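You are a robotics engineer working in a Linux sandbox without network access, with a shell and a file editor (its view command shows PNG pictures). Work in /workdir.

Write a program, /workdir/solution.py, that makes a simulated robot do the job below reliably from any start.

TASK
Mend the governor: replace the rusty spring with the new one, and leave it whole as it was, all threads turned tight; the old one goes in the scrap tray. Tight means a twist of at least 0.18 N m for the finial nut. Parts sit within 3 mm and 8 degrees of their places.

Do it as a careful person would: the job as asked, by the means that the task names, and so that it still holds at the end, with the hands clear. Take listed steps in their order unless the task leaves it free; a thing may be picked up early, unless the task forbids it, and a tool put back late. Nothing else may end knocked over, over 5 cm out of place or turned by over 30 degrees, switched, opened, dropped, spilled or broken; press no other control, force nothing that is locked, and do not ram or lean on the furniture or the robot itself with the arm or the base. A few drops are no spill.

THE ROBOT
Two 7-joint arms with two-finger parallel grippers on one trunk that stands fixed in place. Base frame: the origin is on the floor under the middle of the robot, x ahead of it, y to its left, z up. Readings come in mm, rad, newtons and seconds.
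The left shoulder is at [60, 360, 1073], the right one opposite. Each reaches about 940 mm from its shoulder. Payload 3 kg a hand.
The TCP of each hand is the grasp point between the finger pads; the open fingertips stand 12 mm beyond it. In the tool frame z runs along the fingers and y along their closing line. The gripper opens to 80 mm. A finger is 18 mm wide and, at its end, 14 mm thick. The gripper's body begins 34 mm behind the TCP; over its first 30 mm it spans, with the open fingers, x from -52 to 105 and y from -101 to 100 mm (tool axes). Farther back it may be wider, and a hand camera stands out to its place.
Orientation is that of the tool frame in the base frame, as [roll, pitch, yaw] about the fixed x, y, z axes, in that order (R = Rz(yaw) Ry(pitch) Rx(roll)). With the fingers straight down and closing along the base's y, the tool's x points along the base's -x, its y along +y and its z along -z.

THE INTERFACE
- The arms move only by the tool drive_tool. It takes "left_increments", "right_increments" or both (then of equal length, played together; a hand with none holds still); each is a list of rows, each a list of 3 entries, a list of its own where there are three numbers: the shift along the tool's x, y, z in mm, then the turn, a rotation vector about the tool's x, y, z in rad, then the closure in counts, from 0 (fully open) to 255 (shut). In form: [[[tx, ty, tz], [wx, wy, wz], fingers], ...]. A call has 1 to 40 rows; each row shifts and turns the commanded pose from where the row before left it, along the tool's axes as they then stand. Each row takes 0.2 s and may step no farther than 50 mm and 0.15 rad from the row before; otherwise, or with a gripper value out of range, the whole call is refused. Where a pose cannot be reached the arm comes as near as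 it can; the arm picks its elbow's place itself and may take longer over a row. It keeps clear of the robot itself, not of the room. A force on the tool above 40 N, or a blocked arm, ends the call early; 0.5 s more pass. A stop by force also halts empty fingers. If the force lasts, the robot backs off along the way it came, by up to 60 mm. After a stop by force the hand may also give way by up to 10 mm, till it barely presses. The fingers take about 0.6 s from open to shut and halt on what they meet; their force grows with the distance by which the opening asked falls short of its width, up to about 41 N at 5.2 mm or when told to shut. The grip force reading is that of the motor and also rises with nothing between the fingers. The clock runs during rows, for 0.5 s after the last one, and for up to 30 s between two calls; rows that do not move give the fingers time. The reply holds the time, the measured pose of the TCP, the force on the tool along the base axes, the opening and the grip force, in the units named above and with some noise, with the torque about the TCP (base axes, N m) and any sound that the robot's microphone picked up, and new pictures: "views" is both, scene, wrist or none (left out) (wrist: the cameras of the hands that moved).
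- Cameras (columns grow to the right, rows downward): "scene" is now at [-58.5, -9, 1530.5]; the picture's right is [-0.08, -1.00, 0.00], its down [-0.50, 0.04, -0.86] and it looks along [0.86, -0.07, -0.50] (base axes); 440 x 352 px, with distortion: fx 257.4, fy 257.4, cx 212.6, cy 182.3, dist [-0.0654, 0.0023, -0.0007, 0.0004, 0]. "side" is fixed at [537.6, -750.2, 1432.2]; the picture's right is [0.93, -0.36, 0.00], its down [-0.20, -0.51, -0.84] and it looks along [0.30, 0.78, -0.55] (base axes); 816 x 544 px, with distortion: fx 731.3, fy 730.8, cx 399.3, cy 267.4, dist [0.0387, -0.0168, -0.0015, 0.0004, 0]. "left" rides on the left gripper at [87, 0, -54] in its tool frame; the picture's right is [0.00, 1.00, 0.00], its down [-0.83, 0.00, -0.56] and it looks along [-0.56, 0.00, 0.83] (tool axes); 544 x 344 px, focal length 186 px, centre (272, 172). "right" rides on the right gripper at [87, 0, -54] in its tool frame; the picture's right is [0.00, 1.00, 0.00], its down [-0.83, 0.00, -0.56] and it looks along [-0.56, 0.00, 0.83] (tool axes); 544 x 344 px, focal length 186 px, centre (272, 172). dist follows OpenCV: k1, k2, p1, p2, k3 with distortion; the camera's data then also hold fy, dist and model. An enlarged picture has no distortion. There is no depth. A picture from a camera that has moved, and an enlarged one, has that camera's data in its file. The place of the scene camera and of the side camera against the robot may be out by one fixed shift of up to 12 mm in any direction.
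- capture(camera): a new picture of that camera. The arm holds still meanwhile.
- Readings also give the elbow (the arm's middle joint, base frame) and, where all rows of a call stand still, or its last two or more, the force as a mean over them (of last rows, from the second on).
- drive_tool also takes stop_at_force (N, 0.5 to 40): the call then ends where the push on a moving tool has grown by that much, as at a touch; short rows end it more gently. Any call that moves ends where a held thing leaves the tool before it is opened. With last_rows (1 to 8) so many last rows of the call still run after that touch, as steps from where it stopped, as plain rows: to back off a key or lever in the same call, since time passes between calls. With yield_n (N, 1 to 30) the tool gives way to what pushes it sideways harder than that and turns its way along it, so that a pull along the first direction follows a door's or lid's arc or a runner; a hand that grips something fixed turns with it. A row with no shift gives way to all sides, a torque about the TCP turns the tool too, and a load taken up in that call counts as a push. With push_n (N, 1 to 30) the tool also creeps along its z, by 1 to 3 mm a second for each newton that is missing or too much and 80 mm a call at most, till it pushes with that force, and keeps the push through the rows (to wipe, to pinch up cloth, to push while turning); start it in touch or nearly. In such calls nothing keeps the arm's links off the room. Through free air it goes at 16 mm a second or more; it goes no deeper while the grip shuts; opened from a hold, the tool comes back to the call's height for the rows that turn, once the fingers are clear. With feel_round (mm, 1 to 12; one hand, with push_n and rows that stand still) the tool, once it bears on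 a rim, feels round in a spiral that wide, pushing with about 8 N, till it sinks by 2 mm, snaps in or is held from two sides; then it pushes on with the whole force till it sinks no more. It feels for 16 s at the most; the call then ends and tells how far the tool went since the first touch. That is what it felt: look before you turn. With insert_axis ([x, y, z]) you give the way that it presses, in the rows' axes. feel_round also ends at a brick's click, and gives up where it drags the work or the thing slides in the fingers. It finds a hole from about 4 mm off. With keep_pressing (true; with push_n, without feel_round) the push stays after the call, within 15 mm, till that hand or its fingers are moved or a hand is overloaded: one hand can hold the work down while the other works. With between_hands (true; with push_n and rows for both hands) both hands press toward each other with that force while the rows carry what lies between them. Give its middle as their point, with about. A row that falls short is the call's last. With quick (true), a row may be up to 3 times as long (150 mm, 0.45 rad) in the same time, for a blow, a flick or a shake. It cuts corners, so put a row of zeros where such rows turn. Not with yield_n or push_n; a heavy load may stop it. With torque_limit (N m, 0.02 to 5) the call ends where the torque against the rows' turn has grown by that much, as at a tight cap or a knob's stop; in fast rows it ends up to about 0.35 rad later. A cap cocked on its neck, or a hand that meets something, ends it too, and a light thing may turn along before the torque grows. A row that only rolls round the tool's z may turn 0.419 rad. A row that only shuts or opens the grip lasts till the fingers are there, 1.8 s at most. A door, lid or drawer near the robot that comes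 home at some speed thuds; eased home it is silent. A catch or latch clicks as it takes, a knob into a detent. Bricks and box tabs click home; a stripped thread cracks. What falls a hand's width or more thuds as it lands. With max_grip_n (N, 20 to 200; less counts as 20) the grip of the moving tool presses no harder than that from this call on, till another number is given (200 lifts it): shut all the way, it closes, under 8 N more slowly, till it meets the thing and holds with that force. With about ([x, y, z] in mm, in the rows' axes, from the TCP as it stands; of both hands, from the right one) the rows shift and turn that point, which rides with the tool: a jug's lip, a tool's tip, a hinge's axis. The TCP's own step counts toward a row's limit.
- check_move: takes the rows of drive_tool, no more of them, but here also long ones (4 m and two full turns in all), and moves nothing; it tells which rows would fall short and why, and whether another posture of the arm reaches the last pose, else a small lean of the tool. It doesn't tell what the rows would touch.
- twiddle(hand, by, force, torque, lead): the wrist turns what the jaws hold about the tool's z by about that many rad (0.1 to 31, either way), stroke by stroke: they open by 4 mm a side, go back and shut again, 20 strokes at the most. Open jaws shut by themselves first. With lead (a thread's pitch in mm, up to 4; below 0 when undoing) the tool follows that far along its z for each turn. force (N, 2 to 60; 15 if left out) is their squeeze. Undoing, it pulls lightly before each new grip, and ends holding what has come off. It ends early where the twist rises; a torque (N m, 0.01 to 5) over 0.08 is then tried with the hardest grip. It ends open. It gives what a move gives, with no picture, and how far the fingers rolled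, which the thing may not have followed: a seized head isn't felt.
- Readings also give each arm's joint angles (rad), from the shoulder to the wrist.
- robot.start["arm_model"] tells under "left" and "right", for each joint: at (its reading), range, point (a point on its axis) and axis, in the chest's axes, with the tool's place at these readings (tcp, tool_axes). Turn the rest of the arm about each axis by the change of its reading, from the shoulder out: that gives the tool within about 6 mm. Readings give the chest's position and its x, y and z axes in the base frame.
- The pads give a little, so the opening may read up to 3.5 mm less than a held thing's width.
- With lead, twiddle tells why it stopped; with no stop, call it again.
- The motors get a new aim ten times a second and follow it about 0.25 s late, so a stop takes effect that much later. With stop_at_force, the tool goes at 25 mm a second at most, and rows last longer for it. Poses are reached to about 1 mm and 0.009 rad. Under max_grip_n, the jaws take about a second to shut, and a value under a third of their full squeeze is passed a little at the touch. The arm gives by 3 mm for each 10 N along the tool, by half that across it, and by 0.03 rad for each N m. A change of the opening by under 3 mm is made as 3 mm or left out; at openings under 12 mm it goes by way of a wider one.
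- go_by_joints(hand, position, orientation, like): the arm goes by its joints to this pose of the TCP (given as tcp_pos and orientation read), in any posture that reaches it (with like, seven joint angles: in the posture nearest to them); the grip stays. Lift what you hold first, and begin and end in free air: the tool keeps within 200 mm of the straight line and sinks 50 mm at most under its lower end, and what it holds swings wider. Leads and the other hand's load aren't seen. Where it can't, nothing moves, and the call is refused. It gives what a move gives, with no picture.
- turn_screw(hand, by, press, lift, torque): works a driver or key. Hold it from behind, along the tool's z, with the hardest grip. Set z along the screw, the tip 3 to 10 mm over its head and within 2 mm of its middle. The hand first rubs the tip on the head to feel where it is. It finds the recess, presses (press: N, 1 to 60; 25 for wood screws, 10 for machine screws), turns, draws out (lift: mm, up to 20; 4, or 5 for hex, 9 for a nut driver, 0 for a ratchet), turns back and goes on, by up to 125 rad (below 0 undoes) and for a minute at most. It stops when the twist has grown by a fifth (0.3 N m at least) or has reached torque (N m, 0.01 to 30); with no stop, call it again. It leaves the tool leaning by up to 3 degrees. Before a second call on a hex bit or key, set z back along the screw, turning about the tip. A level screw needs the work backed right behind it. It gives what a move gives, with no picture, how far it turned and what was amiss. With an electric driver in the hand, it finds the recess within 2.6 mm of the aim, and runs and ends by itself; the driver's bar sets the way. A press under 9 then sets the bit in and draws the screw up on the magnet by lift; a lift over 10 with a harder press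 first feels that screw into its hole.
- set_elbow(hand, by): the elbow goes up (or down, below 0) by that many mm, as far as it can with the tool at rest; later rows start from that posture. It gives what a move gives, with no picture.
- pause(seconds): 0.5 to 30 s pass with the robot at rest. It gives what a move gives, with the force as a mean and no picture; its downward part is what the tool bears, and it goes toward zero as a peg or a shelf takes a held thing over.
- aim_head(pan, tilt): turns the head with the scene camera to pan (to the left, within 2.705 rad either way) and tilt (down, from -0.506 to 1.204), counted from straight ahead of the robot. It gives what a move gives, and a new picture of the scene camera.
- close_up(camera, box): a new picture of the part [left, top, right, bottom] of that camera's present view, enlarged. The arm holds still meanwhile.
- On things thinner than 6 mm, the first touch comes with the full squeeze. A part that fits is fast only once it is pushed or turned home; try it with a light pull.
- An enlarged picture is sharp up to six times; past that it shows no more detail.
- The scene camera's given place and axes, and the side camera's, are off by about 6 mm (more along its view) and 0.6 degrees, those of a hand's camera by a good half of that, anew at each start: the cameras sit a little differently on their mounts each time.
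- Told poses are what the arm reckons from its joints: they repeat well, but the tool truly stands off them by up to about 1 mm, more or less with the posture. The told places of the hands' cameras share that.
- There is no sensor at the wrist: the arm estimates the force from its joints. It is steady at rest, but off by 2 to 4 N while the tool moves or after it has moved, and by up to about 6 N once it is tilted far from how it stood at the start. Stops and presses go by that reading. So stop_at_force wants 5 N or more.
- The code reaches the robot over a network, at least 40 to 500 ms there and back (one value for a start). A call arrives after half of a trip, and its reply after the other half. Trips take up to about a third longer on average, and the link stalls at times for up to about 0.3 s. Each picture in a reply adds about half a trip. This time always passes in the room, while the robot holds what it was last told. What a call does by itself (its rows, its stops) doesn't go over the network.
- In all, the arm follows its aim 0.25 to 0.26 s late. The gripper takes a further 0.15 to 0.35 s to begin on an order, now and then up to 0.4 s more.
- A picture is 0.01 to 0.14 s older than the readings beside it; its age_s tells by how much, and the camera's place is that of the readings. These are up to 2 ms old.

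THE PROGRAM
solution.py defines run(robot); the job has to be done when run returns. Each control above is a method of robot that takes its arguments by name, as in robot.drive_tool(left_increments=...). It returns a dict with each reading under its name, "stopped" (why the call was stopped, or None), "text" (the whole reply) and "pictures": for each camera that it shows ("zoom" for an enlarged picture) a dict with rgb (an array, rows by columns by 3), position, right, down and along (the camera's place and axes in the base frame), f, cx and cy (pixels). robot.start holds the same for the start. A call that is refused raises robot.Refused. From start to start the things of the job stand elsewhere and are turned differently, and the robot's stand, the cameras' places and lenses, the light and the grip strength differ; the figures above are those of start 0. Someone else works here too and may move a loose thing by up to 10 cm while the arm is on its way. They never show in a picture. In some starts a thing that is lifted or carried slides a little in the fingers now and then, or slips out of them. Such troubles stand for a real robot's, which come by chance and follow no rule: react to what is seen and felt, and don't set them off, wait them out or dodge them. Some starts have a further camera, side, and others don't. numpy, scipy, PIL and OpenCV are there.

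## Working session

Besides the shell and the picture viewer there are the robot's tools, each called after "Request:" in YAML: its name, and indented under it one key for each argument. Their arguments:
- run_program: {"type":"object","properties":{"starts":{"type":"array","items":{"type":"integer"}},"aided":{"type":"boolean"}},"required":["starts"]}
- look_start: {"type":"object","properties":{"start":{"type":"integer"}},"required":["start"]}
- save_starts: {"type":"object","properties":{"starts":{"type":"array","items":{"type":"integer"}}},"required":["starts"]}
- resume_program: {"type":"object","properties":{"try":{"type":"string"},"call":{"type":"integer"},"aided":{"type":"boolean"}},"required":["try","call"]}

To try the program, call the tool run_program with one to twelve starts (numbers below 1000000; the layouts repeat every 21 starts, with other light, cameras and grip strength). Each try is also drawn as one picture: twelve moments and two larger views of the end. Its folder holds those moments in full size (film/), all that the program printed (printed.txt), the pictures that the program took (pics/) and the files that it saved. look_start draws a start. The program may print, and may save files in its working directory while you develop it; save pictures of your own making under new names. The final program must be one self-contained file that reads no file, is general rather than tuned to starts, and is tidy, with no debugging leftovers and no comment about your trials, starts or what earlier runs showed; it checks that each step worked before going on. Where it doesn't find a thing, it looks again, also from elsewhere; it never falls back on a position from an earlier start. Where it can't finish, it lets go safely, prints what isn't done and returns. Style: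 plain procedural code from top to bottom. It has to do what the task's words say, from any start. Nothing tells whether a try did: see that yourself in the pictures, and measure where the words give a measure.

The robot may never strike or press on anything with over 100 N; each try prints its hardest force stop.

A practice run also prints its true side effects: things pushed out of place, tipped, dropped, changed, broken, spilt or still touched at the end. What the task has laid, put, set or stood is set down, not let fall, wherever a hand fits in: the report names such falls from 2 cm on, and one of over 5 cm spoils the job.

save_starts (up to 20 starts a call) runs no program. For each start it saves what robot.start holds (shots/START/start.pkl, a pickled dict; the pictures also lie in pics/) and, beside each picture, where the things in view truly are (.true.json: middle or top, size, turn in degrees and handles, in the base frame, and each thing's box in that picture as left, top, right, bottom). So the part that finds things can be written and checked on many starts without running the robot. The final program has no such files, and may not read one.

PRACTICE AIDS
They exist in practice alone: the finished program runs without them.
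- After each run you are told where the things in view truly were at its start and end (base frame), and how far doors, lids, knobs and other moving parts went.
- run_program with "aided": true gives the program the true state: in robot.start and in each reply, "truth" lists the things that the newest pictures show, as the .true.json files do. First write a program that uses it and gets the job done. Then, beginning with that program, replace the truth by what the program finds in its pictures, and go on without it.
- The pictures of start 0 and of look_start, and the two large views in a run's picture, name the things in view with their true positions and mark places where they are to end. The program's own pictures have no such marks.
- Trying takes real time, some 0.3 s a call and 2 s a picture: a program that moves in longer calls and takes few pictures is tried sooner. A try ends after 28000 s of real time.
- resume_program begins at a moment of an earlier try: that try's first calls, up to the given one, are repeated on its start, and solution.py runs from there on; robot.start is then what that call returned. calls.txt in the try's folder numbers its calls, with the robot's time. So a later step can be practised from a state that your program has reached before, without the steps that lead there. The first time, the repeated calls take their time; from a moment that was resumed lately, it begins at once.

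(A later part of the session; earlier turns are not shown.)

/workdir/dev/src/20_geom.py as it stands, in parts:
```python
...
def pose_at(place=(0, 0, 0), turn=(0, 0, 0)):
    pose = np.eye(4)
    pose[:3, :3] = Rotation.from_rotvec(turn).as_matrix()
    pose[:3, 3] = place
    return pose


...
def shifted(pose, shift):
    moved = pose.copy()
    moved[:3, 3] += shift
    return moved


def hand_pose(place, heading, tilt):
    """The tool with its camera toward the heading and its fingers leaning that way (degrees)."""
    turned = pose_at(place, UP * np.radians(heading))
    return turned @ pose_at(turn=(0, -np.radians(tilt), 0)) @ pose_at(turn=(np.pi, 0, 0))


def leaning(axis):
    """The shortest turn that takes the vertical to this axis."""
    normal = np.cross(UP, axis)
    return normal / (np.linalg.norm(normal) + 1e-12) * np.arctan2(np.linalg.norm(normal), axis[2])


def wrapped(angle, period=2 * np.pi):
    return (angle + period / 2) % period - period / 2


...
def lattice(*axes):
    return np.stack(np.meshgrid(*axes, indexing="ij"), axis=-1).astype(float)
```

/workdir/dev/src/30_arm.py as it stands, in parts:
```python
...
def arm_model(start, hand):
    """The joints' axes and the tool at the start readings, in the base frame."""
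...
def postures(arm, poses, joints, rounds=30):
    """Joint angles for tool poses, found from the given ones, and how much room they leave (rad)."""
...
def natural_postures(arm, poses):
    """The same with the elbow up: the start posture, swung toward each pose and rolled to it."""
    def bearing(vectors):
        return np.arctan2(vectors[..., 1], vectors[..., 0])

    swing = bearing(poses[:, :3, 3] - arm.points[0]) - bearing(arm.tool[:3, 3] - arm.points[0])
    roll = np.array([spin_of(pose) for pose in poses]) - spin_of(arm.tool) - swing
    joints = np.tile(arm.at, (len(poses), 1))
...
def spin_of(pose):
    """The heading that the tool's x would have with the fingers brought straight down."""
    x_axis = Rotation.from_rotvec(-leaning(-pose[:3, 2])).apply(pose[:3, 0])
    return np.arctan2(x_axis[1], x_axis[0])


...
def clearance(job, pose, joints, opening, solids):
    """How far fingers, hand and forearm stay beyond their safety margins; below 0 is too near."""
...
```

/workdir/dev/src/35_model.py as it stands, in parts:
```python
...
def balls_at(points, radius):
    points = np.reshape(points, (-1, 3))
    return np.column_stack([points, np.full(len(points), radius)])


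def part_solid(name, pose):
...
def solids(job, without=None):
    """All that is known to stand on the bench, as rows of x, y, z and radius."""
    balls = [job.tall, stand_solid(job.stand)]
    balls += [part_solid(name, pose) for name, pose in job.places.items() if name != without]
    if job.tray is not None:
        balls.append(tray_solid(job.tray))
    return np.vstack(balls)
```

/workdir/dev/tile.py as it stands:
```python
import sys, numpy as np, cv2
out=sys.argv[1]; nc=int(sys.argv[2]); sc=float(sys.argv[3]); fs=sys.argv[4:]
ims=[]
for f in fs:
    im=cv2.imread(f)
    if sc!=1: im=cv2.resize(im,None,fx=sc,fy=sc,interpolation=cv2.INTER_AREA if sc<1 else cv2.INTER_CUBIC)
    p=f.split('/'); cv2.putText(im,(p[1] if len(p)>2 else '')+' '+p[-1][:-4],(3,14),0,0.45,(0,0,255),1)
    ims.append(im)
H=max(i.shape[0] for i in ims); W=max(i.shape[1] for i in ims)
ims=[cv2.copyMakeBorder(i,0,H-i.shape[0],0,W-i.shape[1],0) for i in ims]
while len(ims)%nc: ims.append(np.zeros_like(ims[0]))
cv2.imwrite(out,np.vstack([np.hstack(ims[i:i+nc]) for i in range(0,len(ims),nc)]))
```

```bash
cd /workdir; cat > dev/src/50_motion.py <<'E'


# ---------------------------------------------------------------- moving

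def call(job, control, **arguments):
    reply = getattr(job.robot, control)(**arguments)
    if "t" in reply:
        job.readings = reply
    return reply


def reading(job, name):
    return np.array(job.readings[f"{job.hand}_{name}"], float)


def tool_pose(job):
    return pose_at(reading(job, "tcp_pos"), Rotation.from_euler("xyz", reading(job, "orientation")).as_rotvec())


def way(start, goal, stride, spin=0.0):
    """Poses in even steps from start to goal; the hand rolls the way round that is nearest to spin."""
    first, last = leaning(-start[:3, 2]), leaning(-goal[:3, 2])
    spin += wrapped(spin_of(goal) - spin_of(start) - spin)
    shift = goal[:3, 3] - start[:3, 3]
    count = int(max(np.linalg.norm(shift) / stride, (abs(spin) + np.linalg.norm(last - first)) / 0.13)) + 1
    return [pose_at(start[:3, 3] + part * shift, first + part * (last - first))
            @ hand_pose((0, 0, 0), np.degrees(spin_of(start) + part * spin), 0)
            for part in np.linspace(0, 1, count + 1)]


def rows_along(job, poses):
    steps = [np.linalg.inv(before) @ after for before, after in zip(poses, poses[1:])]
    return [[step[:3, 3].tolist(), Rotation.from_matrix(step[:3, :3]).as_rotvec().tolist(), job.closure]
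            for step in steps]


def drive(job, rows, **options):
    """Plays the rows and returns why they were stopped, or None."""
    for first in range(0, len(rows), 40):
        reply = call(job, "drive_tool", **{f"{job.hand}_increments": rows[first:first + 40]}, **options)
        if reply["stopped"]:
            return reply["stopped"]
    return None


def move_straight(job, goal, stride=20, **options):
    return drive(job, rows_along(job, way(tool_pose(job), goal, stride)), **options)


def set_opening(job, opening):
    job.closure = int(round(255 * (1 - opening / 80)))
    drive(job, [[[0, 0, 0], [0, 0, 0], job.closure]])


def within_reach(job, poses):
    """Asks the robot whether the arm would follow these poses, which begin at its present one."""
    keep = np.unique(np.linspace(0, len(poses) - 1, 40).round().astype(int))
    reply = job.robot.check_move(**{f"{job.hand}_increments": rows_along(job, [poses[i] for i in keep])})
    return not reply.get(f"{job.hand} hand would fall short")


def way_is_free(job, poses, things):
    """Follows the poses with the arm's model and tries hand, arm and load against the things."""
    joints, opening = reading(job, "joint angles")[None], float(reading(job, "grip_width"))
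    allowed = min(clearance(job, poses[0], joints[0], opening, things) - 1.0, 0.0)
    for pose in poses[1:]:
        joints, room = postures(job.arm, pose[None], joints, 6)
        if room[0] < -0.3 or clearance(job, pose, joints[0], opening, things) < allowed:
            return False
        if job.held:
            load = part_solid(job.held, pose @ job.in_hand)
            gaps = np.linalg.norm(load[:, None, :3] - things[:, :3], axis=2) - load[:, 3:] - things[:, 3]
            if gaps.min() < 3:
                return False
    return True


def plan_route(job, goal):
    """Legs that go up, across and down to the goal, no higher than needed; None if there are none."""
    start, things, shoulder = tool_pose(job), solids(job), job.arm.points[0]
    joints, _ = natural_postures(job.arm, goal[None])
    spin = (joints[0, 6] - reading(job, "joint angles")[6]) * np.sign(job.arm.axes[6, 2])
    spin += wrapped(bearing(goal[:3, 3] - shoulder) - bearing(start[:3, 3] - shoulder))
    lowest = max(start[2, 3], goal[2, 3])
    for level, draw in product(np.arange(lowest, max(lowest, job.bench + 330) + 1, 30), (0, 0.15)):
        raised = [shifted(pose, UP * (level - pose[2, 3])) for pose in (start, goal)]
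        drawn = [shifted(pose, draw * (shoulder - pose[:3, 3]) * [1, 1, 0]) for pose in raised]
        stops = [start, raised[0], *drawn, raised[1], goal]
        stride = 20 if job.held or level < job.bench + 280 else 35
        legs = [way(stops[i], stops[i + 1], stride, spin if i == 2 else 0.0) for i in range(5)
                if not np.allclose(stops[i], stops[i + 1], atol=1e-3)]
        poses = [start] + [pose for leg in legs for pose in leg[1:]]
        if not legs or (way_is_free(job, poses, things) and within_reach(job, poses)):
            return legs
    return None


def travel(job, goal):
    """Goes to the goal through free air and tells whether the hand got there."""
    legs = plan_route(job, goal)
    if legs is None:
        return False
    for leg in legs:
        if drive(job, rows_along(job, leg)):
            return False
    return np.linalg.norm(tool_pose(job)[:3, 3] - goal[:3, 3]) < 5


def ranked(job, poses, opening, things, lift=0.0, wishes=0.0):
    """The indices of the poses that the hand can take and rise from, the roomiest first."""
    poses = np.array(poses)
    joints, room = natural_postures(job.arm, poses)
    raised = np.array([shifted(pose, UP * lift) for pose in poses])
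    room = np.minimum(room, postures(job.arm, raised, joints, 15)[1])
    gaps = np.array([clearance(job, pose, angles, opening, things) if spare > 0.03 else -1.0
                     for pose, angles, spare in zip(poses, joints, room)])
    roll = np.abs(joints[:, 6] - reading(job, "joint angles")[6])
    merit = np.sqrt(np.clip(gaps, 0, 15) / 15) + np.minimum(room, 0.5) * 1.5 - 0.05 * roll + wishes
    return [i for i in np.argsort(-merit) if gaps[i] > 0]


def take_arm(job, hand):
    job.hand, job.arm = hand, job.arms[hand]
    job.closure = int(round(255 * (1 - min(reading(job, "grip_width"), 80) / 80)))


def rest_arm(job):
    """Brings the hand up and back to a place before its own shoulder."""
    here = tool_pose(job)
    move_straight(job, shifted(here, UP * max(job.bench + 260 - here[2, 3], 0)))
    side = np.sign(job.arm.points[0, 1])
    travel(job, hand_pose(job.arm.points[0] + [330, 20 * side, 190], 180, 0))
E
python3 - <<'E'
s=open('dev/src/30_arm.py').read()
s=s.replace('''    def bearing(vectors):
        return np.arctan2(vectors[..., 1], vectors[..., 0])

''','')
s=s.replace("    return np.arctan2(x_axis[1], x_axis[0])\n","    return bearing(x_axis)\n")
open('dev/src/30_arm.py','w').write(s)
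s=open('dev/src/20_geom.py').read()
s=s.replace('''def wrapped(''','''def bearing(vectors):
    return np.arctan2(vectors[..., 1], vectors[..., 0])


def wrapped(''')
open('dev/src/20_geom.py','w').write(s)
E
cat > dev/src/40_vision.py <<'E'


# ---------------------------------------------------------------- pictures

def colour_cast(rgb):
    """Bench, floor and walls are grey, so the commonest colour is the camera's own cast."""
    colours = rgb.reshape(-1, 3) + 1.0
    return np.median(colours / colours.mean(1, keepdims=True), axis=0)


def view_of(picture, cast=None, mount=np.eye(4)):
    """A picture with its camera's pose, which mount corrects, and its colours made neutral."""
    pose = pose_at(picture["position"])
    axes = np.column_stack([picture["right"], picture["down"], picture["along"]])
    pose[:3, :3] = Rotation.from_matrix(axes).as_matrix()
    cast = colour_cast(picture["rgb"]) if cast is None else cast
    rgb = cv2.GaussianBlur((picture["rgb"] / cast / 255).astype(np.float32), (0, 0), 0.6)
    return SimpleNamespace(pose=pose @ mount, f=picture["f"], centre=np.array([picture["cx"], picture["cy"]]),
                           dist=picture.get("dist", (0, 0)), rgb=rgb)


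def pixels(view, points):
    local = (points - view.pose[:3, 3]) @ view.pose[:3, :3]
    flat = local[..., :2] / np.maximum(local[..., 2:], 1.0)
    square = np.minimum((flat ** 2).sum(-1, keepdims=True), 2.0)
    return flat * (1 + view.dist[0] * square + view.dist[1] * square ** 2) * view.f + view.centre


def sampled(image, places, outside=0.0):
    flat = places.reshape(-1, 2)
    values = ndimage.map_coordinates(image, [flat[:, 1], flat[:, 0]], order=1, cval=outside)
    return values.reshape(places.shape[:-1])


def tint(view, colour):
    """How much each pixel is of this colour, from 0 to 1."""
    hsv = cv2.cvtColor(view.rgb + 0.02, cv2.COLOR_RGB2HSV)
    low, high = HUES[colour]
    off = np.abs(wrapped(hsv[..., 0] - (low + high) / 2, 360)) - (high - low) / 2
    return np.clip(1 - off / 6, 0, 1) * np.clip((hsv[..., 1] - 0.15) / 0.35, 0, 1)


def spot_governor(views):
    """The foot of the likeliest brass and copper column on a dark pedestal, and how likely it is."""
    step = 7
    grid = lattice(np.arange(250, 1000, step), np.arange(-550, 550, step), np.arange(650, 1060, step))
    feet = grid[:, :, :-30]

    def layer(volume, bottom, top):
        slices = [volume[:, :, k:k + feet.shape[2]] for k in range(bottom // step, top // step + 1)]
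        return np.maximum(np.mean(slices, axis=0), 0)

    def blurred(image, sigma):
        return cv2.GaussianBlur(image, (0, 0), sigma)

    total = 0
    for view in views:
        warm, grey, places = tint(view, "warm"), view.rgb.mean(2) + 0.01, pixels(view, grid)
        column = sampled(blurred(warm, 1) - blurred(warm, 10), places)
        dark = sampled(np.clip(1 - blurred(grey, 1) / blurred(grey, 15), -0.3, 0.5) * (1 - warm), places)
        score = np.cbrt(layer(dark, 0, 42) * layer(column, 70, 119) * layer(column, 175, 189))
        total = total + ndimage.uniform_filter(ndimage.maximum_filter(score, 3), 3)
    return feet[np.unravel_index(total.argmax(), total.shape)], total.max()
E
cat > dev/s1.py <<'E'

import pickle
np.set_printoptions(precision=2,suppress=True,linewidth=200)
def zoom_pic(job, full, point, span):
    view=view_of(full); d=np.linalg.norm(point-view.pose[:3,3]); c=pixels(view,point)
    half=max(span/2/ (view.pose[:3,2]@(point-view.pose[:3,3]))*view.f, 344/12)*np.array([544/344,1])
    c=np.clip(c,half,[544,344]-half)
    return job.robot.close_up(camera=job.hand,box=[int(v) for v in (*(c-half),*(c+half))])['pictures']['zoom']
def run(robot):
    start=robot.start; out={'start':{k:v for k,v in start.items()},'shots':[]}
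    foot,score=spot_governor([view_of(start['pictures'][c]) for c in('scene','left','right')])
    job=SimpleNamespace(robot=robot,readings=start,arms={h:arm_model(start,h) for h in('left','right')},bench=foot[2],stand=pose_at(foot),
        tall=balls_at(foot+UP*160,70),clutter=np.zeros((0,4)),places={},tray=None,held=None)
    hands=sorted(job.arms,key=lambda h:abs(np.linalg.norm((foot-job.arms[h].points[0])[:2])-690))
    take_arm(job,hands[1]); rest_arm(job); print('rest',reading(job,'tcp_pos'),reading(job,'joint angles'))
    take_arm(job,hands[0])
    out['hand']=job.hand
    toward=(job.arm.points[0]-foot)*[1,1,0]; toward/=np.linalg.norm(toward)
    base=np.degrees(bearing(toward))-45*np.sign(job.arm.axes[6,2])
    for k,(z,hs) in enumerate(((335,(-135,-45,45,135)),(290,(135,45,-45,-135)))):
        for h in hs:
            goal=hand_pose(foot+70*toward+UP*z,base+h,0); ok=travel(job,goal)
            q,room=natural_postures(job.arm,goal[None])
            print(ok,h,reading(job,'tcp_pos')-goal[:3,3],reading(job,'joint angles'),q[0],job.readings['t'])
            r=call(job,'capture',camera=job.hand); full=r['pictures'][job.hand]
            rec=dict(kind='survey',full=full,tool=tool_pose(job),width=reading(job,'grip_width'),truth=r.get('truth'))
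            if k: rec['zoom']=zoom_pic(job,full,foot+UP*150,110)
            elif h in(-135,45): rec['pads']=zoom_pic(job,full,goal[:3,3],70)
            out['shots'].append(rec)
    for tilt,z in ((0,186+55),(48,215)):
        poses=[hand_pose(foot+UP*z,h,tilt) for h in range(0,360,10)]
        job.tall=balls_at(foot+UP*110,60)
        for i in ranked(job,poses,80,solids(job))[:3]:
            if tilt==0: poses[i][2,3]=max(poses[i][2,3],985)
            else: poses[i][2,3]=max(poses[i][2,3],975)
            if travel(job,poses[i]): break
        q,room=natural_postures(job.arm,poses[i][None])
        print(tilt,i*10,reading(job,'tcp_pos')-poses[i][:3,3],reading(job,'joint angles'),q[0],job.readings['t'])
        r=call(job,'capture',camera=job.hand); full=r['pictures'][job.hand]
        out['shots'].append(dict(kind='near',full=full,tool=tool_pose(job),width=reading(job,'grip_width'),truth=r.get('truth'),zoom=zoom_pic(job,full,foot+UP*150,100)))
    pickle.dump(out,open('survey.pkl','wb'))
E
cat dev/src/*.py dev/s1.py > solution.py
```

```text
(no output)
```

Request:
run_program:
  starts: [0,1,4]

```text
start 0: the program ran to its end; ended at 62 s after 52 calls; force stops 0; side effects: none; picture: runs/019_start0/film.png
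truly, at the start (base frame, mm): spring middle [866.0, -128.0, 751.0], turned -88.0 degrees; governor sleeve middle [800.0, -155.0, 850.0], turned -90.0 degrees; three-ball governor head middle [805.0, -155.0, 886.0], turned -90.0 degrees; finial nut middle [800.0, -155.0, 925.0], turned -90.0 degrees; rusty spring middle [800.0, -155.0, 826.0], turned -90.0 degrees; scrap tray top [735.0, -5.0, 744.0], turned -90.0 degrees; pressure gauge middle [650.0, 114.0, 749.0], turned -82.0 degrees; brown card box right front ear middle [680.0, 202.0, 741.0], turned to -0.0 degrees (shut 90.0, open 0.0); brown card box inner wall middle [633.0, 315.0, 741.0], turned to 0.0 degrees (shut 90.0, open 0.0)
truly, at the end (base frame, mm): spring middle [866.0, -128.0, 751.0], turned -88.0 degrees; governor sleeve middle [800.0, -155.0, 850.0], turned -90.0 degrees; three-ball governor head middle [805.0, -155.0, 886.0], turned -90.0 degrees; finial nut middle [800.0, -155.0, 925.0], turned -90.0 degrees; rusty spring middle [800.0, -155.0, 826.0], turned -90.0 degrees; scrap tray top [735.0, -5.0, 744.0], turned -90.0 degrees; peg board middle [765.0, -310.0, 750.0], turned -90.0 degrees; scrap tray middle [735.0, -5.0, 752.0], turned -90.0 degrees; leaflet middle [1067.0, -163.0, 873.0], turned -89.0 degrees; red handwheel middle [825.0, 110.0, 749.0], turned -90.0 degrees; steam whistle middle [741.0, 114.0, 749.0], turned -100.0 degrees; bronze injector middle [904.0, 114.0, 749.0], turned -78.0 degrees; pressure gauge middle [650.0, 114.0, 749.0], turned -82.0 degrees; brown card box right side middle [770.0, 202.0, 741.0], turned to 0.0 degrees (shut 90.0, open 0.0); brown card box right back ear middle [858.0, 202.0, 741.0], turned to 0.0 degrees (shut 90.0, open 0.0);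 brown card box right front ear middle [680.0, 202.0, 741.0], turned to -0.0 degrees (shut 90.0, open 0.0)
truly, parts that move: brown card box right front ear turns from 90 (shut) to 0 (open) degrees: -0 at the start, -0 to -0 on the way, -0 at the end; brown card box inner wall turns from 90 (shut) to 0 (open) degrees: 0 at the start, 0 to 0 on the way, 0 at the end; brown card box right side turns from 90 (shut) to 0 (open) degrees: 0 at the start, 0 to 0 on the way, 0 at the end; brown card box right back ear turns from 90 (shut) to 0 (open) degrees: 0 at the start, 0 to 0 on the way, 0 at the end
rest [ 388.7  380.3 1263.1] [ 0.13 -0.7  -0.12  2.21 -0.08  1.62  0.03]
True -135 [ 0.26  0.58 -0.4 ] [ 0.17  0.44  0.13  1.45 -0.05  1.25  1.6 ] [ 0.31  0.44 -0.05  1.45  0.02  1.25  1.56] 10.8
True -45 [-0.14  0.38  0.6 ] [ 0.01  0.45  0.33  1.45 -0.15  1.26  0.08] [ 0.24  0.44  0.03  1.45 -0.02  1.25  0.01] 16.9
True 45 [-0.34  0.28 -0.3 ] [-0.17  0.49  0.57  1.45 -0.27  1.27 -1.41] [ 0.24  0.43  0.03  1.45 -0.02  1.25 -1.56] 22.5
True 135 [0.16 0.38 0.  ] [-0.33  0.57  0.8   1.43 -0.41  1.32 -2.92] [ 0.18  0.44  0.11  1.45 -0.05  1.25 -3.11] 28.6
True 135 [-0.84  0.38 -0.4 ] [-0.34  0.59  0.78  1.52 -0.42  1.2  -2.9 ] [ 0.18  0.46  0.12  1.53 -0.06  1.15 -3.11] 32.0
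True 45 [0.86 0.28 0.9 ] [-0.15  0.52  0.54  1.52 -0.29  1.18 -1.4 ] [ 0.24  0.46  0.04  1.53 -0.02  1.15 -1.56] 38.2
True -45 [ 0.26 -0.62 -0.5 ] [ 0.03  0.48  0.29  1.53 -0.14  1.16  0.07] [ 0.24  0.46  0.04  1.53 -0.02  1.15  0.01] 44.4
True -135 [0.36 0.08 0.6 ] [ 0.23  0.46  0.05  1.52 -0.03  1.16  1.59] [ 0.32  0.46 -0.06  1.53  0.03  1.15  1.56] 50.4
0 110 [-0.5 -0.2 -0.9] [ 0.24  0.77  0.05  1.15 -0.04  1.23  1.51] [ 0.3   0.77 -0.04  1.14  0.03  1.23  1.48] 54.7
48 60 [-1.  -0.4  0.5] [-0.17  0.61  0.47  1.7   0.89  0.48  1.52] [0.17 0.57 0.04 1.66 1.16 0.63 1.41] 61.1

start 1: the program ran to its end; ended at 51 s after 52 calls; force stops 0; side effects: none; picture: runs/019_start1/film.png
truly, at the start (base frame, mm): spring middle [498.0, 6.0, 754.0], turned -159.0 degrees; governor sleeve middle [495.0, -100.0, 850.0], turned -180.0 degrees; three-ball governor head middle [495.0, -105.0, 886.0], turned -180.0 degrees; finial nut middle [495.0, -100.0, 925.0], turned -180.0 degrees; rusty spring middle [495.0, -100.0, 826.0], turned -180.0 degrees; scrap tray top [645.0, -35.0, 744.0], turned -180.0 degrees; leaflet middle [488.0, -432.0, 873.0], turned -178.0 degrees; scrap tray middle [645.0, -35.0, 752.0], turned -180.0 degrees
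truly, at the end (base frame, mm): spring middle [498.0, 6.0, 754.0], turned -159.0 degrees; governor sleeve middle [495.0, -100.0, 850.0], turned -180.0 degrees; three-ball governor head middle [495.0, -105.0, 886.0], turned -180.0 degrees; finial nut middle [495.0, -100.0, 925.0], turned -180.0 degrees; rusty spring middle [495.0, -100.0, 826.0], turned -180.0 degrees; scrap tray top [645.0, -35.0, 744.0], turned -180.0 degrees; peg board middle [340.0, -65.0, 750.0], turned -180.0 degrees; scrap tray middle [645.0, -35.0, 752.0], turned -180.0 degrees; red handwheel middle [760.0, -125.0, 749.0], turned -180.0 degrees; leaflet middle [488.0, -432.0, 873.0], turned -178.0 degrees; steam whistle middle [764.0, -41.0, 749.0], turned 170.0 degrees; bronze injector middle [764.0, -204.0, 749.0], turned -168.0 degrees; pressure gauge middle [764.0, 50.0, 749.0], turned -172.0 degrees; brown card box right side middle [852.0, -70.0, 741.0], turned to 0.0 degrees (shut 90.0, open 0.0); brown card box right back ear middle [852.0, -158.0, 741.0], turned to 0.0 degrees (shut 90.0, open 0.0); brown card box right front ear middle [852.0, 20.0, 741.0], turned to -0.0 degrees (shut 90.0, open 0.0)
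truly, parts that move: brown card box right side turns from 90 (shut) to 0 (open) degrees: 0 at the start, 0 to 0 on the way, 0 at the end; brown card box right back ear turns from 90 (shut) to 0 (open) degrees: 0 at the start, 0 to 0 on the way, 0 at the end; brown card box right front ear turns from 90 (shut) to 0 (open) degrees: -0 at the start, -0 to -0 on the way, -0 at the end
rest [ 390.  -379.9 1262.2] [ 0.02 -0.69 -0.06  2.21 -0.04  1.62 -0.02]
True -135 [-0.63  0.24  0.6 ] [ 0.64  0.04  0.18  2.04 -0.01  1.06 -3.13] [ 0.78  0.05  0.04  2.04 -0.    1.06 -3.14] 12.5
True -45 [ 0.07 -0.36 -0.6 ] [ 0.65  0.05  0.17  2.04 -0.01  1.06 -1.57] [ 0.79  0.04  0.03  2.04 -0.    1.06 -1.57] 17.1
True 45 [-0.73 -0.46  0.6 ] [ 0.67  0.04  0.16  2.04 -0.01  1.05  0.01] [ 0.79  0.04  0.03  2.04 -0.    1.06  0.  ] 21.6
True 135 [ 0.87  0.04 -0.2 ] [ 0.68  0.05  0.15  2.03 -0.01  1.06  1.57] [ 0.81  0.05  0.02  2.04 -0.    1.06  1.57] 26.3
True 135 [-0.13  0.44 -0.2 ] [ 0.67  0.09  0.15  2.1  -0.02  0.95  1.58] [ 0.82  0.09  0.    2.1  -0.    0.95  1.57] 28.5
True 45 [0.07 0.24 0.2 ] [ 0.6   0.09  0.23  2.1  -0.03  0.95  0.02] [ 0.79  0.09  0.03  2.1  -0.    0.95  0.  ] 33.2
True -45 [-0.23  0.34  0.1 ] [ 0.52  0.1   0.31  2.1  -0.03  0.95 -1.55] [ 0.79  0.09  0.03  2.1  -0.    0.95 -1.57] 37.9
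True -135 [-0.03  0.74 -0.3 ] [ 0.44  0.1   0.39  2.1  -0.05  0.95 -3.1 ] [ 0.77  0.09  0.06  2.1  -0.01  0.95 -3.14] 42.6
0 320 [-0.4 -0.7  0.6] [ 0.48  0.35  0.37  1.85 -0.16  0.97 -2.91] [ 0.75  0.33  0.08  1.85 -0.03  0.96 -3.  ] 45.2
48 10 [ 0.6  1.4 -0.3] [ 0.87  0.28  0.08  2.07 -1.23  0.81 -1.1 ] [ 0.91  0.28  0.05  2.07 -1.22  0.81 -1.11] 50.1

start 4: the program ran to its end; ended at 57 s after 52 calls; force stops 0; side effects: none; picture: runs/019_start4/film.png
truly, at the start (base frame, mm): spring middle [656.0, -108.0, 754.0], turned 171.0 degrees; governor sleeve middle [750.0, -5.0, 850.0], turned -90.0 degrees; three-ball governor head middle [755.0, -5.0, 886.0], turned -90.0 degrees; finial nut middle [750.0, -5.0, 925.0], turned -90.0 degrees; rusty spring middle [750.0, -5.0, 826.0], turned -90.0 degrees; scrap tray top [685.0, 145.0, 744.0], turned -90.0 degrees; pressure gauge middle [600.0, 264.0, 749.0], turned -82.0 degrees; steam whistle middle [691.0, 263.0, 749.0], turned -100.0 degrees; brown card box right front ear middle [630.0, 352.0, 741.0], turned to -0.0 degrees (shut 90.0, open 0.0); scrap tray middle [685.0, 145.0, 752.0], turned -90.0 degrees
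truly, at the end (base frame, mm): spring middle [656.0, -108.0, 754.0], turned 171.0 degrees; governor sleeve middle [750.0, -5.0, 850.0], turned -90.0 degrees; three-ball governor head middle [755.0, -5.0, 886.0], turned -90.0 degrees; finial nut middle [750.0, -5.0, 925.0], turned -90.0 degrees; rusty spring middle [750.0, -5.0, 826.0], turned -90.0 degrees; scrap tray top [685.0, 145.0, 744.0], turned -90.0 degrees; scrap tray middle [685.0, 145.0, 752.0], turned -90.0 degrees; peg board middle [715.0, -160.0, 750.0], turned -90.0 degrees; red handwheel middle [775.0, 260.0, 749.0], turned -90.0 degrees; steam whistle middle [691.0, 263.0, 749.0], turned -100.0 degrees; leaflet middle [1083.0, -4.0, 873.0], turned -82.0 degrees; bronze injector middle [854.0, 263.0, 749.0], turned -78.0 degrees; pressure gauge middle [600.0, 264.0, 749.0], turned -82.0 degrees; brown card box right side middle [720.0, 352.0, 741.0], turned to 0.0 degrees (shut 90.0, open 0.0); brown card box right back ear middle [808.0, 352.0, 741.0], turned to 0.0 degrees (shut 90.0, open 0.0); brown card box right front ear middle [630.0, 352.0, 741.0], turned to -0.0 degrees (shut 90.0, open 0.0)
truly, parts that move: brown card box right front ear turns from 90 (shut) to 0 (open) degrees: -0 at the start, -0 to -0 on the way, -0 at the end; brown card box right side turns from 90 (shut) to 0 (open) degrees: 0 at the start, 0 to 0 on the way, 0 at the end; brown card box right back ear turns from 90 (shut) to 0 (open) degrees: 0 at the start, 0 to 0 on the way, 0 at the end
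rest [ 389.8  380.8 1262.7] [ 0.03 -0.69 -0.06  2.21 -0.04  1.62 -0.02]
True -135 [-0.64  0.08  0.9 ] [ 0.32  0.51  0.21  1.38 -0.11  1.26  1.63] [ 0.5   0.51 -0.03  1.38  0.01  1.26  1.56] 9.9
True -45 [-0.54  0.78 -1.1 ] [ 0.17  0.54  0.42  1.38 -0.22  1.27  0.12] [ 0.42  0.51  0.07  1.38 -0.04  1.26  0.02] 15.6
True 45 [0.16 0.08 0.1 ] [-0.01  0.6   0.68  1.37 -0.38  1.3  -1.37] [ 0.42  0.51  0.07  1.38 -0.04  1.26 -1.55] 20.9
True 135 [ 0.66 -0.72  0.7 ] [-0.17  0.7   0.93  1.35 -0.55  1.36 -2.85] [ 0.37  0.51  0.15  1.38 -0.08  1.26 -3.1 ] 26.5
True 135 [-0.64  0.08 -0.2 ] [-0.18  0.73  0.91  1.43 -0.58  1.26 -2.84] [ 0.36  0.54  0.16  1.45 -0.09  1.16 -3.09] 29.5
True 45 [-0.54  0.78 -0.1 ] [ 0.    0.62  0.63  1.45 -0.38  1.2  -1.35] [ 0.42  0.53  0.07  1.45 -0.04  1.16 -1.55] 35.1
True -45 [ 0.16 -0.72  0.3 ] [ 0.17  0.56  0.4   1.45 -0.23  1.18  0.12] [ 0.42  0.53  0.07  1.46 -0.04  1.16  0.02] 40.8
True -135 [ 0.16  0.48 -0.3 ] [ 0.36  0.54  0.14  1.46 -0.08  1.15  1.61] [ 0.5   0.53 -0.03  1.46  0.02  1.15  1.56] 46.5
0 120 [-0.1 -0.9 -0.4] [ 0.41  0.86  0.13  0.98 -0.1   1.3   1.57] [ 0.49  0.86 -0.02  0.98  0.01  1.3   1.52] 50.1
48 80 [-0.3  1.   0.6] [-0.02  0.72  0.53  1.55  0.69  0.63  1.55] [0.33 0.65 0.06 1.52 1.05 0.77 1.4 ] 55.7
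```

```bash
cd /workdir; ls runs/019_start1 runs/019_start1/pics | grep -v json | tr '\n' ' '; python3 dev/tile.py v/a.png 4 0.85 $(ls runs/019_start1/pics/*.png | tail -18)
```

```text
runs/019_start1: calls.txt film film.png pics printed.txt solution.py survey.pkl  runs/019_start1/pics: 000_left.png 000_right.png 000_scene.png 000_side.png 009_left.png 010_zoom.png 015_left.png 019_left.png 020_zoom.png 025_left.png 030_left.png 031_zoom.png 036_left.png 037_zoom.png 041_left.png 042_zoom.png 047_left.png 048_zoom.png 053_left.png 054_zoom.png 059_left.png 060_zoom.png 
```

View /workdir/v/a.png

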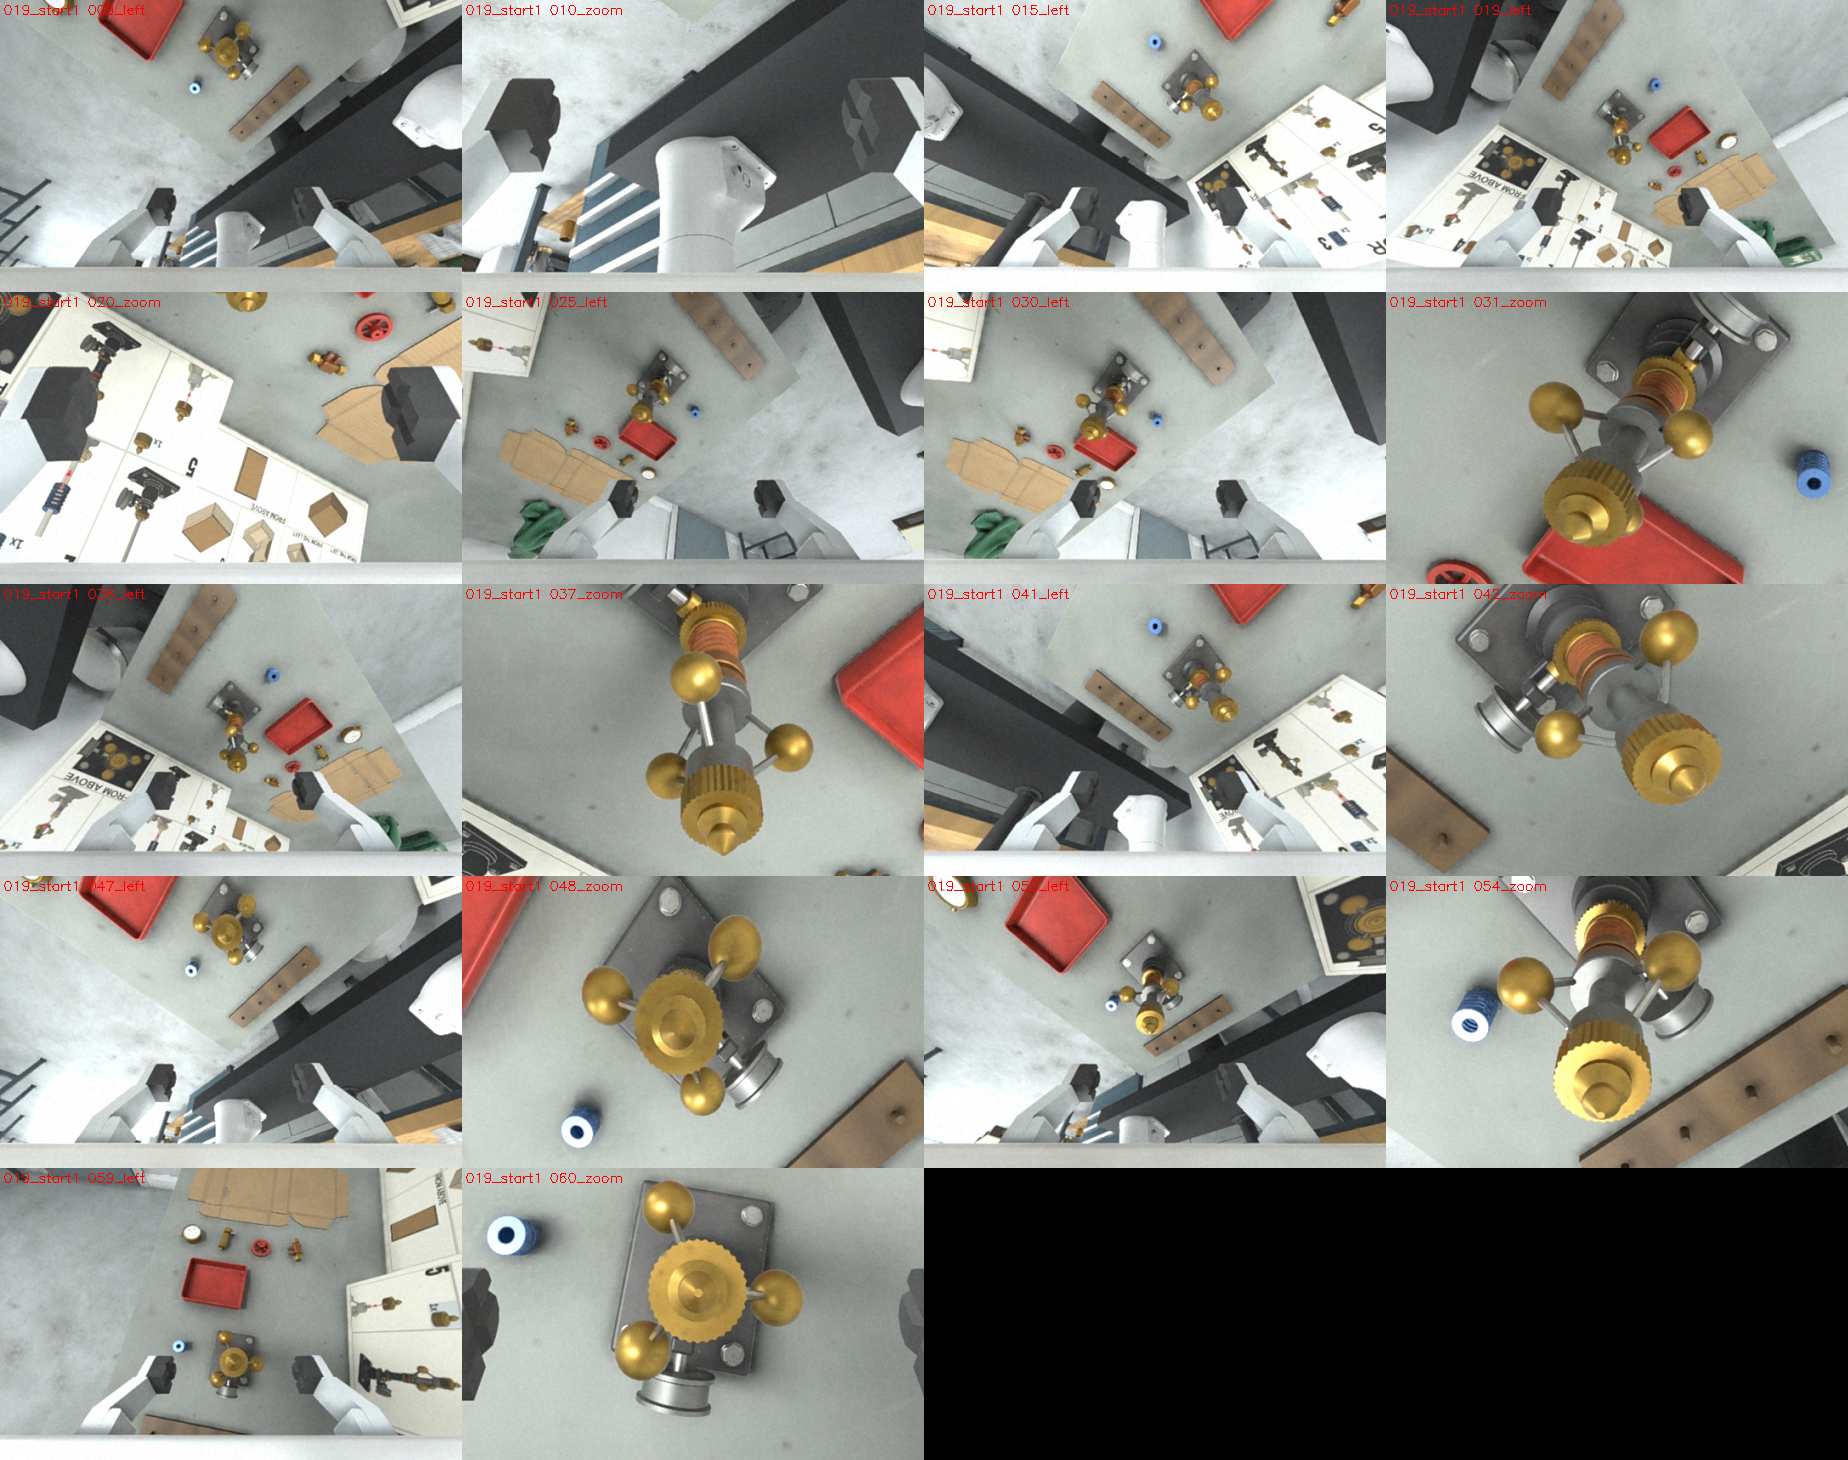

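```bash
cd /workdir; python3 - <<'E'
s=open('dev/s1.py').read()
s=s.replace("elif h in(-135,45): rec['pads']","else: rec['pads']").replace("zoom_pic(job,full,goal[:3,3],70)","zoom_pic(job,full,goal[:3,3],80)")
s=s.replace("; print('rest',reading(job,'tcp_pos'),reading(job,'joint angles'))","")
s=s.replace("            print(ok,h,reading(job,'tcp_pos')-goal[:3,3],reading(job,'joint angles'),q[0],job.readings['t'])\n","            if not ok: print('missed',z,h)\n")
s=s.replace("        print(tilt,i*10,reading(job,'tcp_pos')-poses[i][:3,3],reading(job,'joint angles'),q[0],job.readings['t'])\n","")
open('dev/s1.py','w').write(s)
E
cat dev/src/*.py dev/s1.py > solution.py
```

```text
(no output)
```

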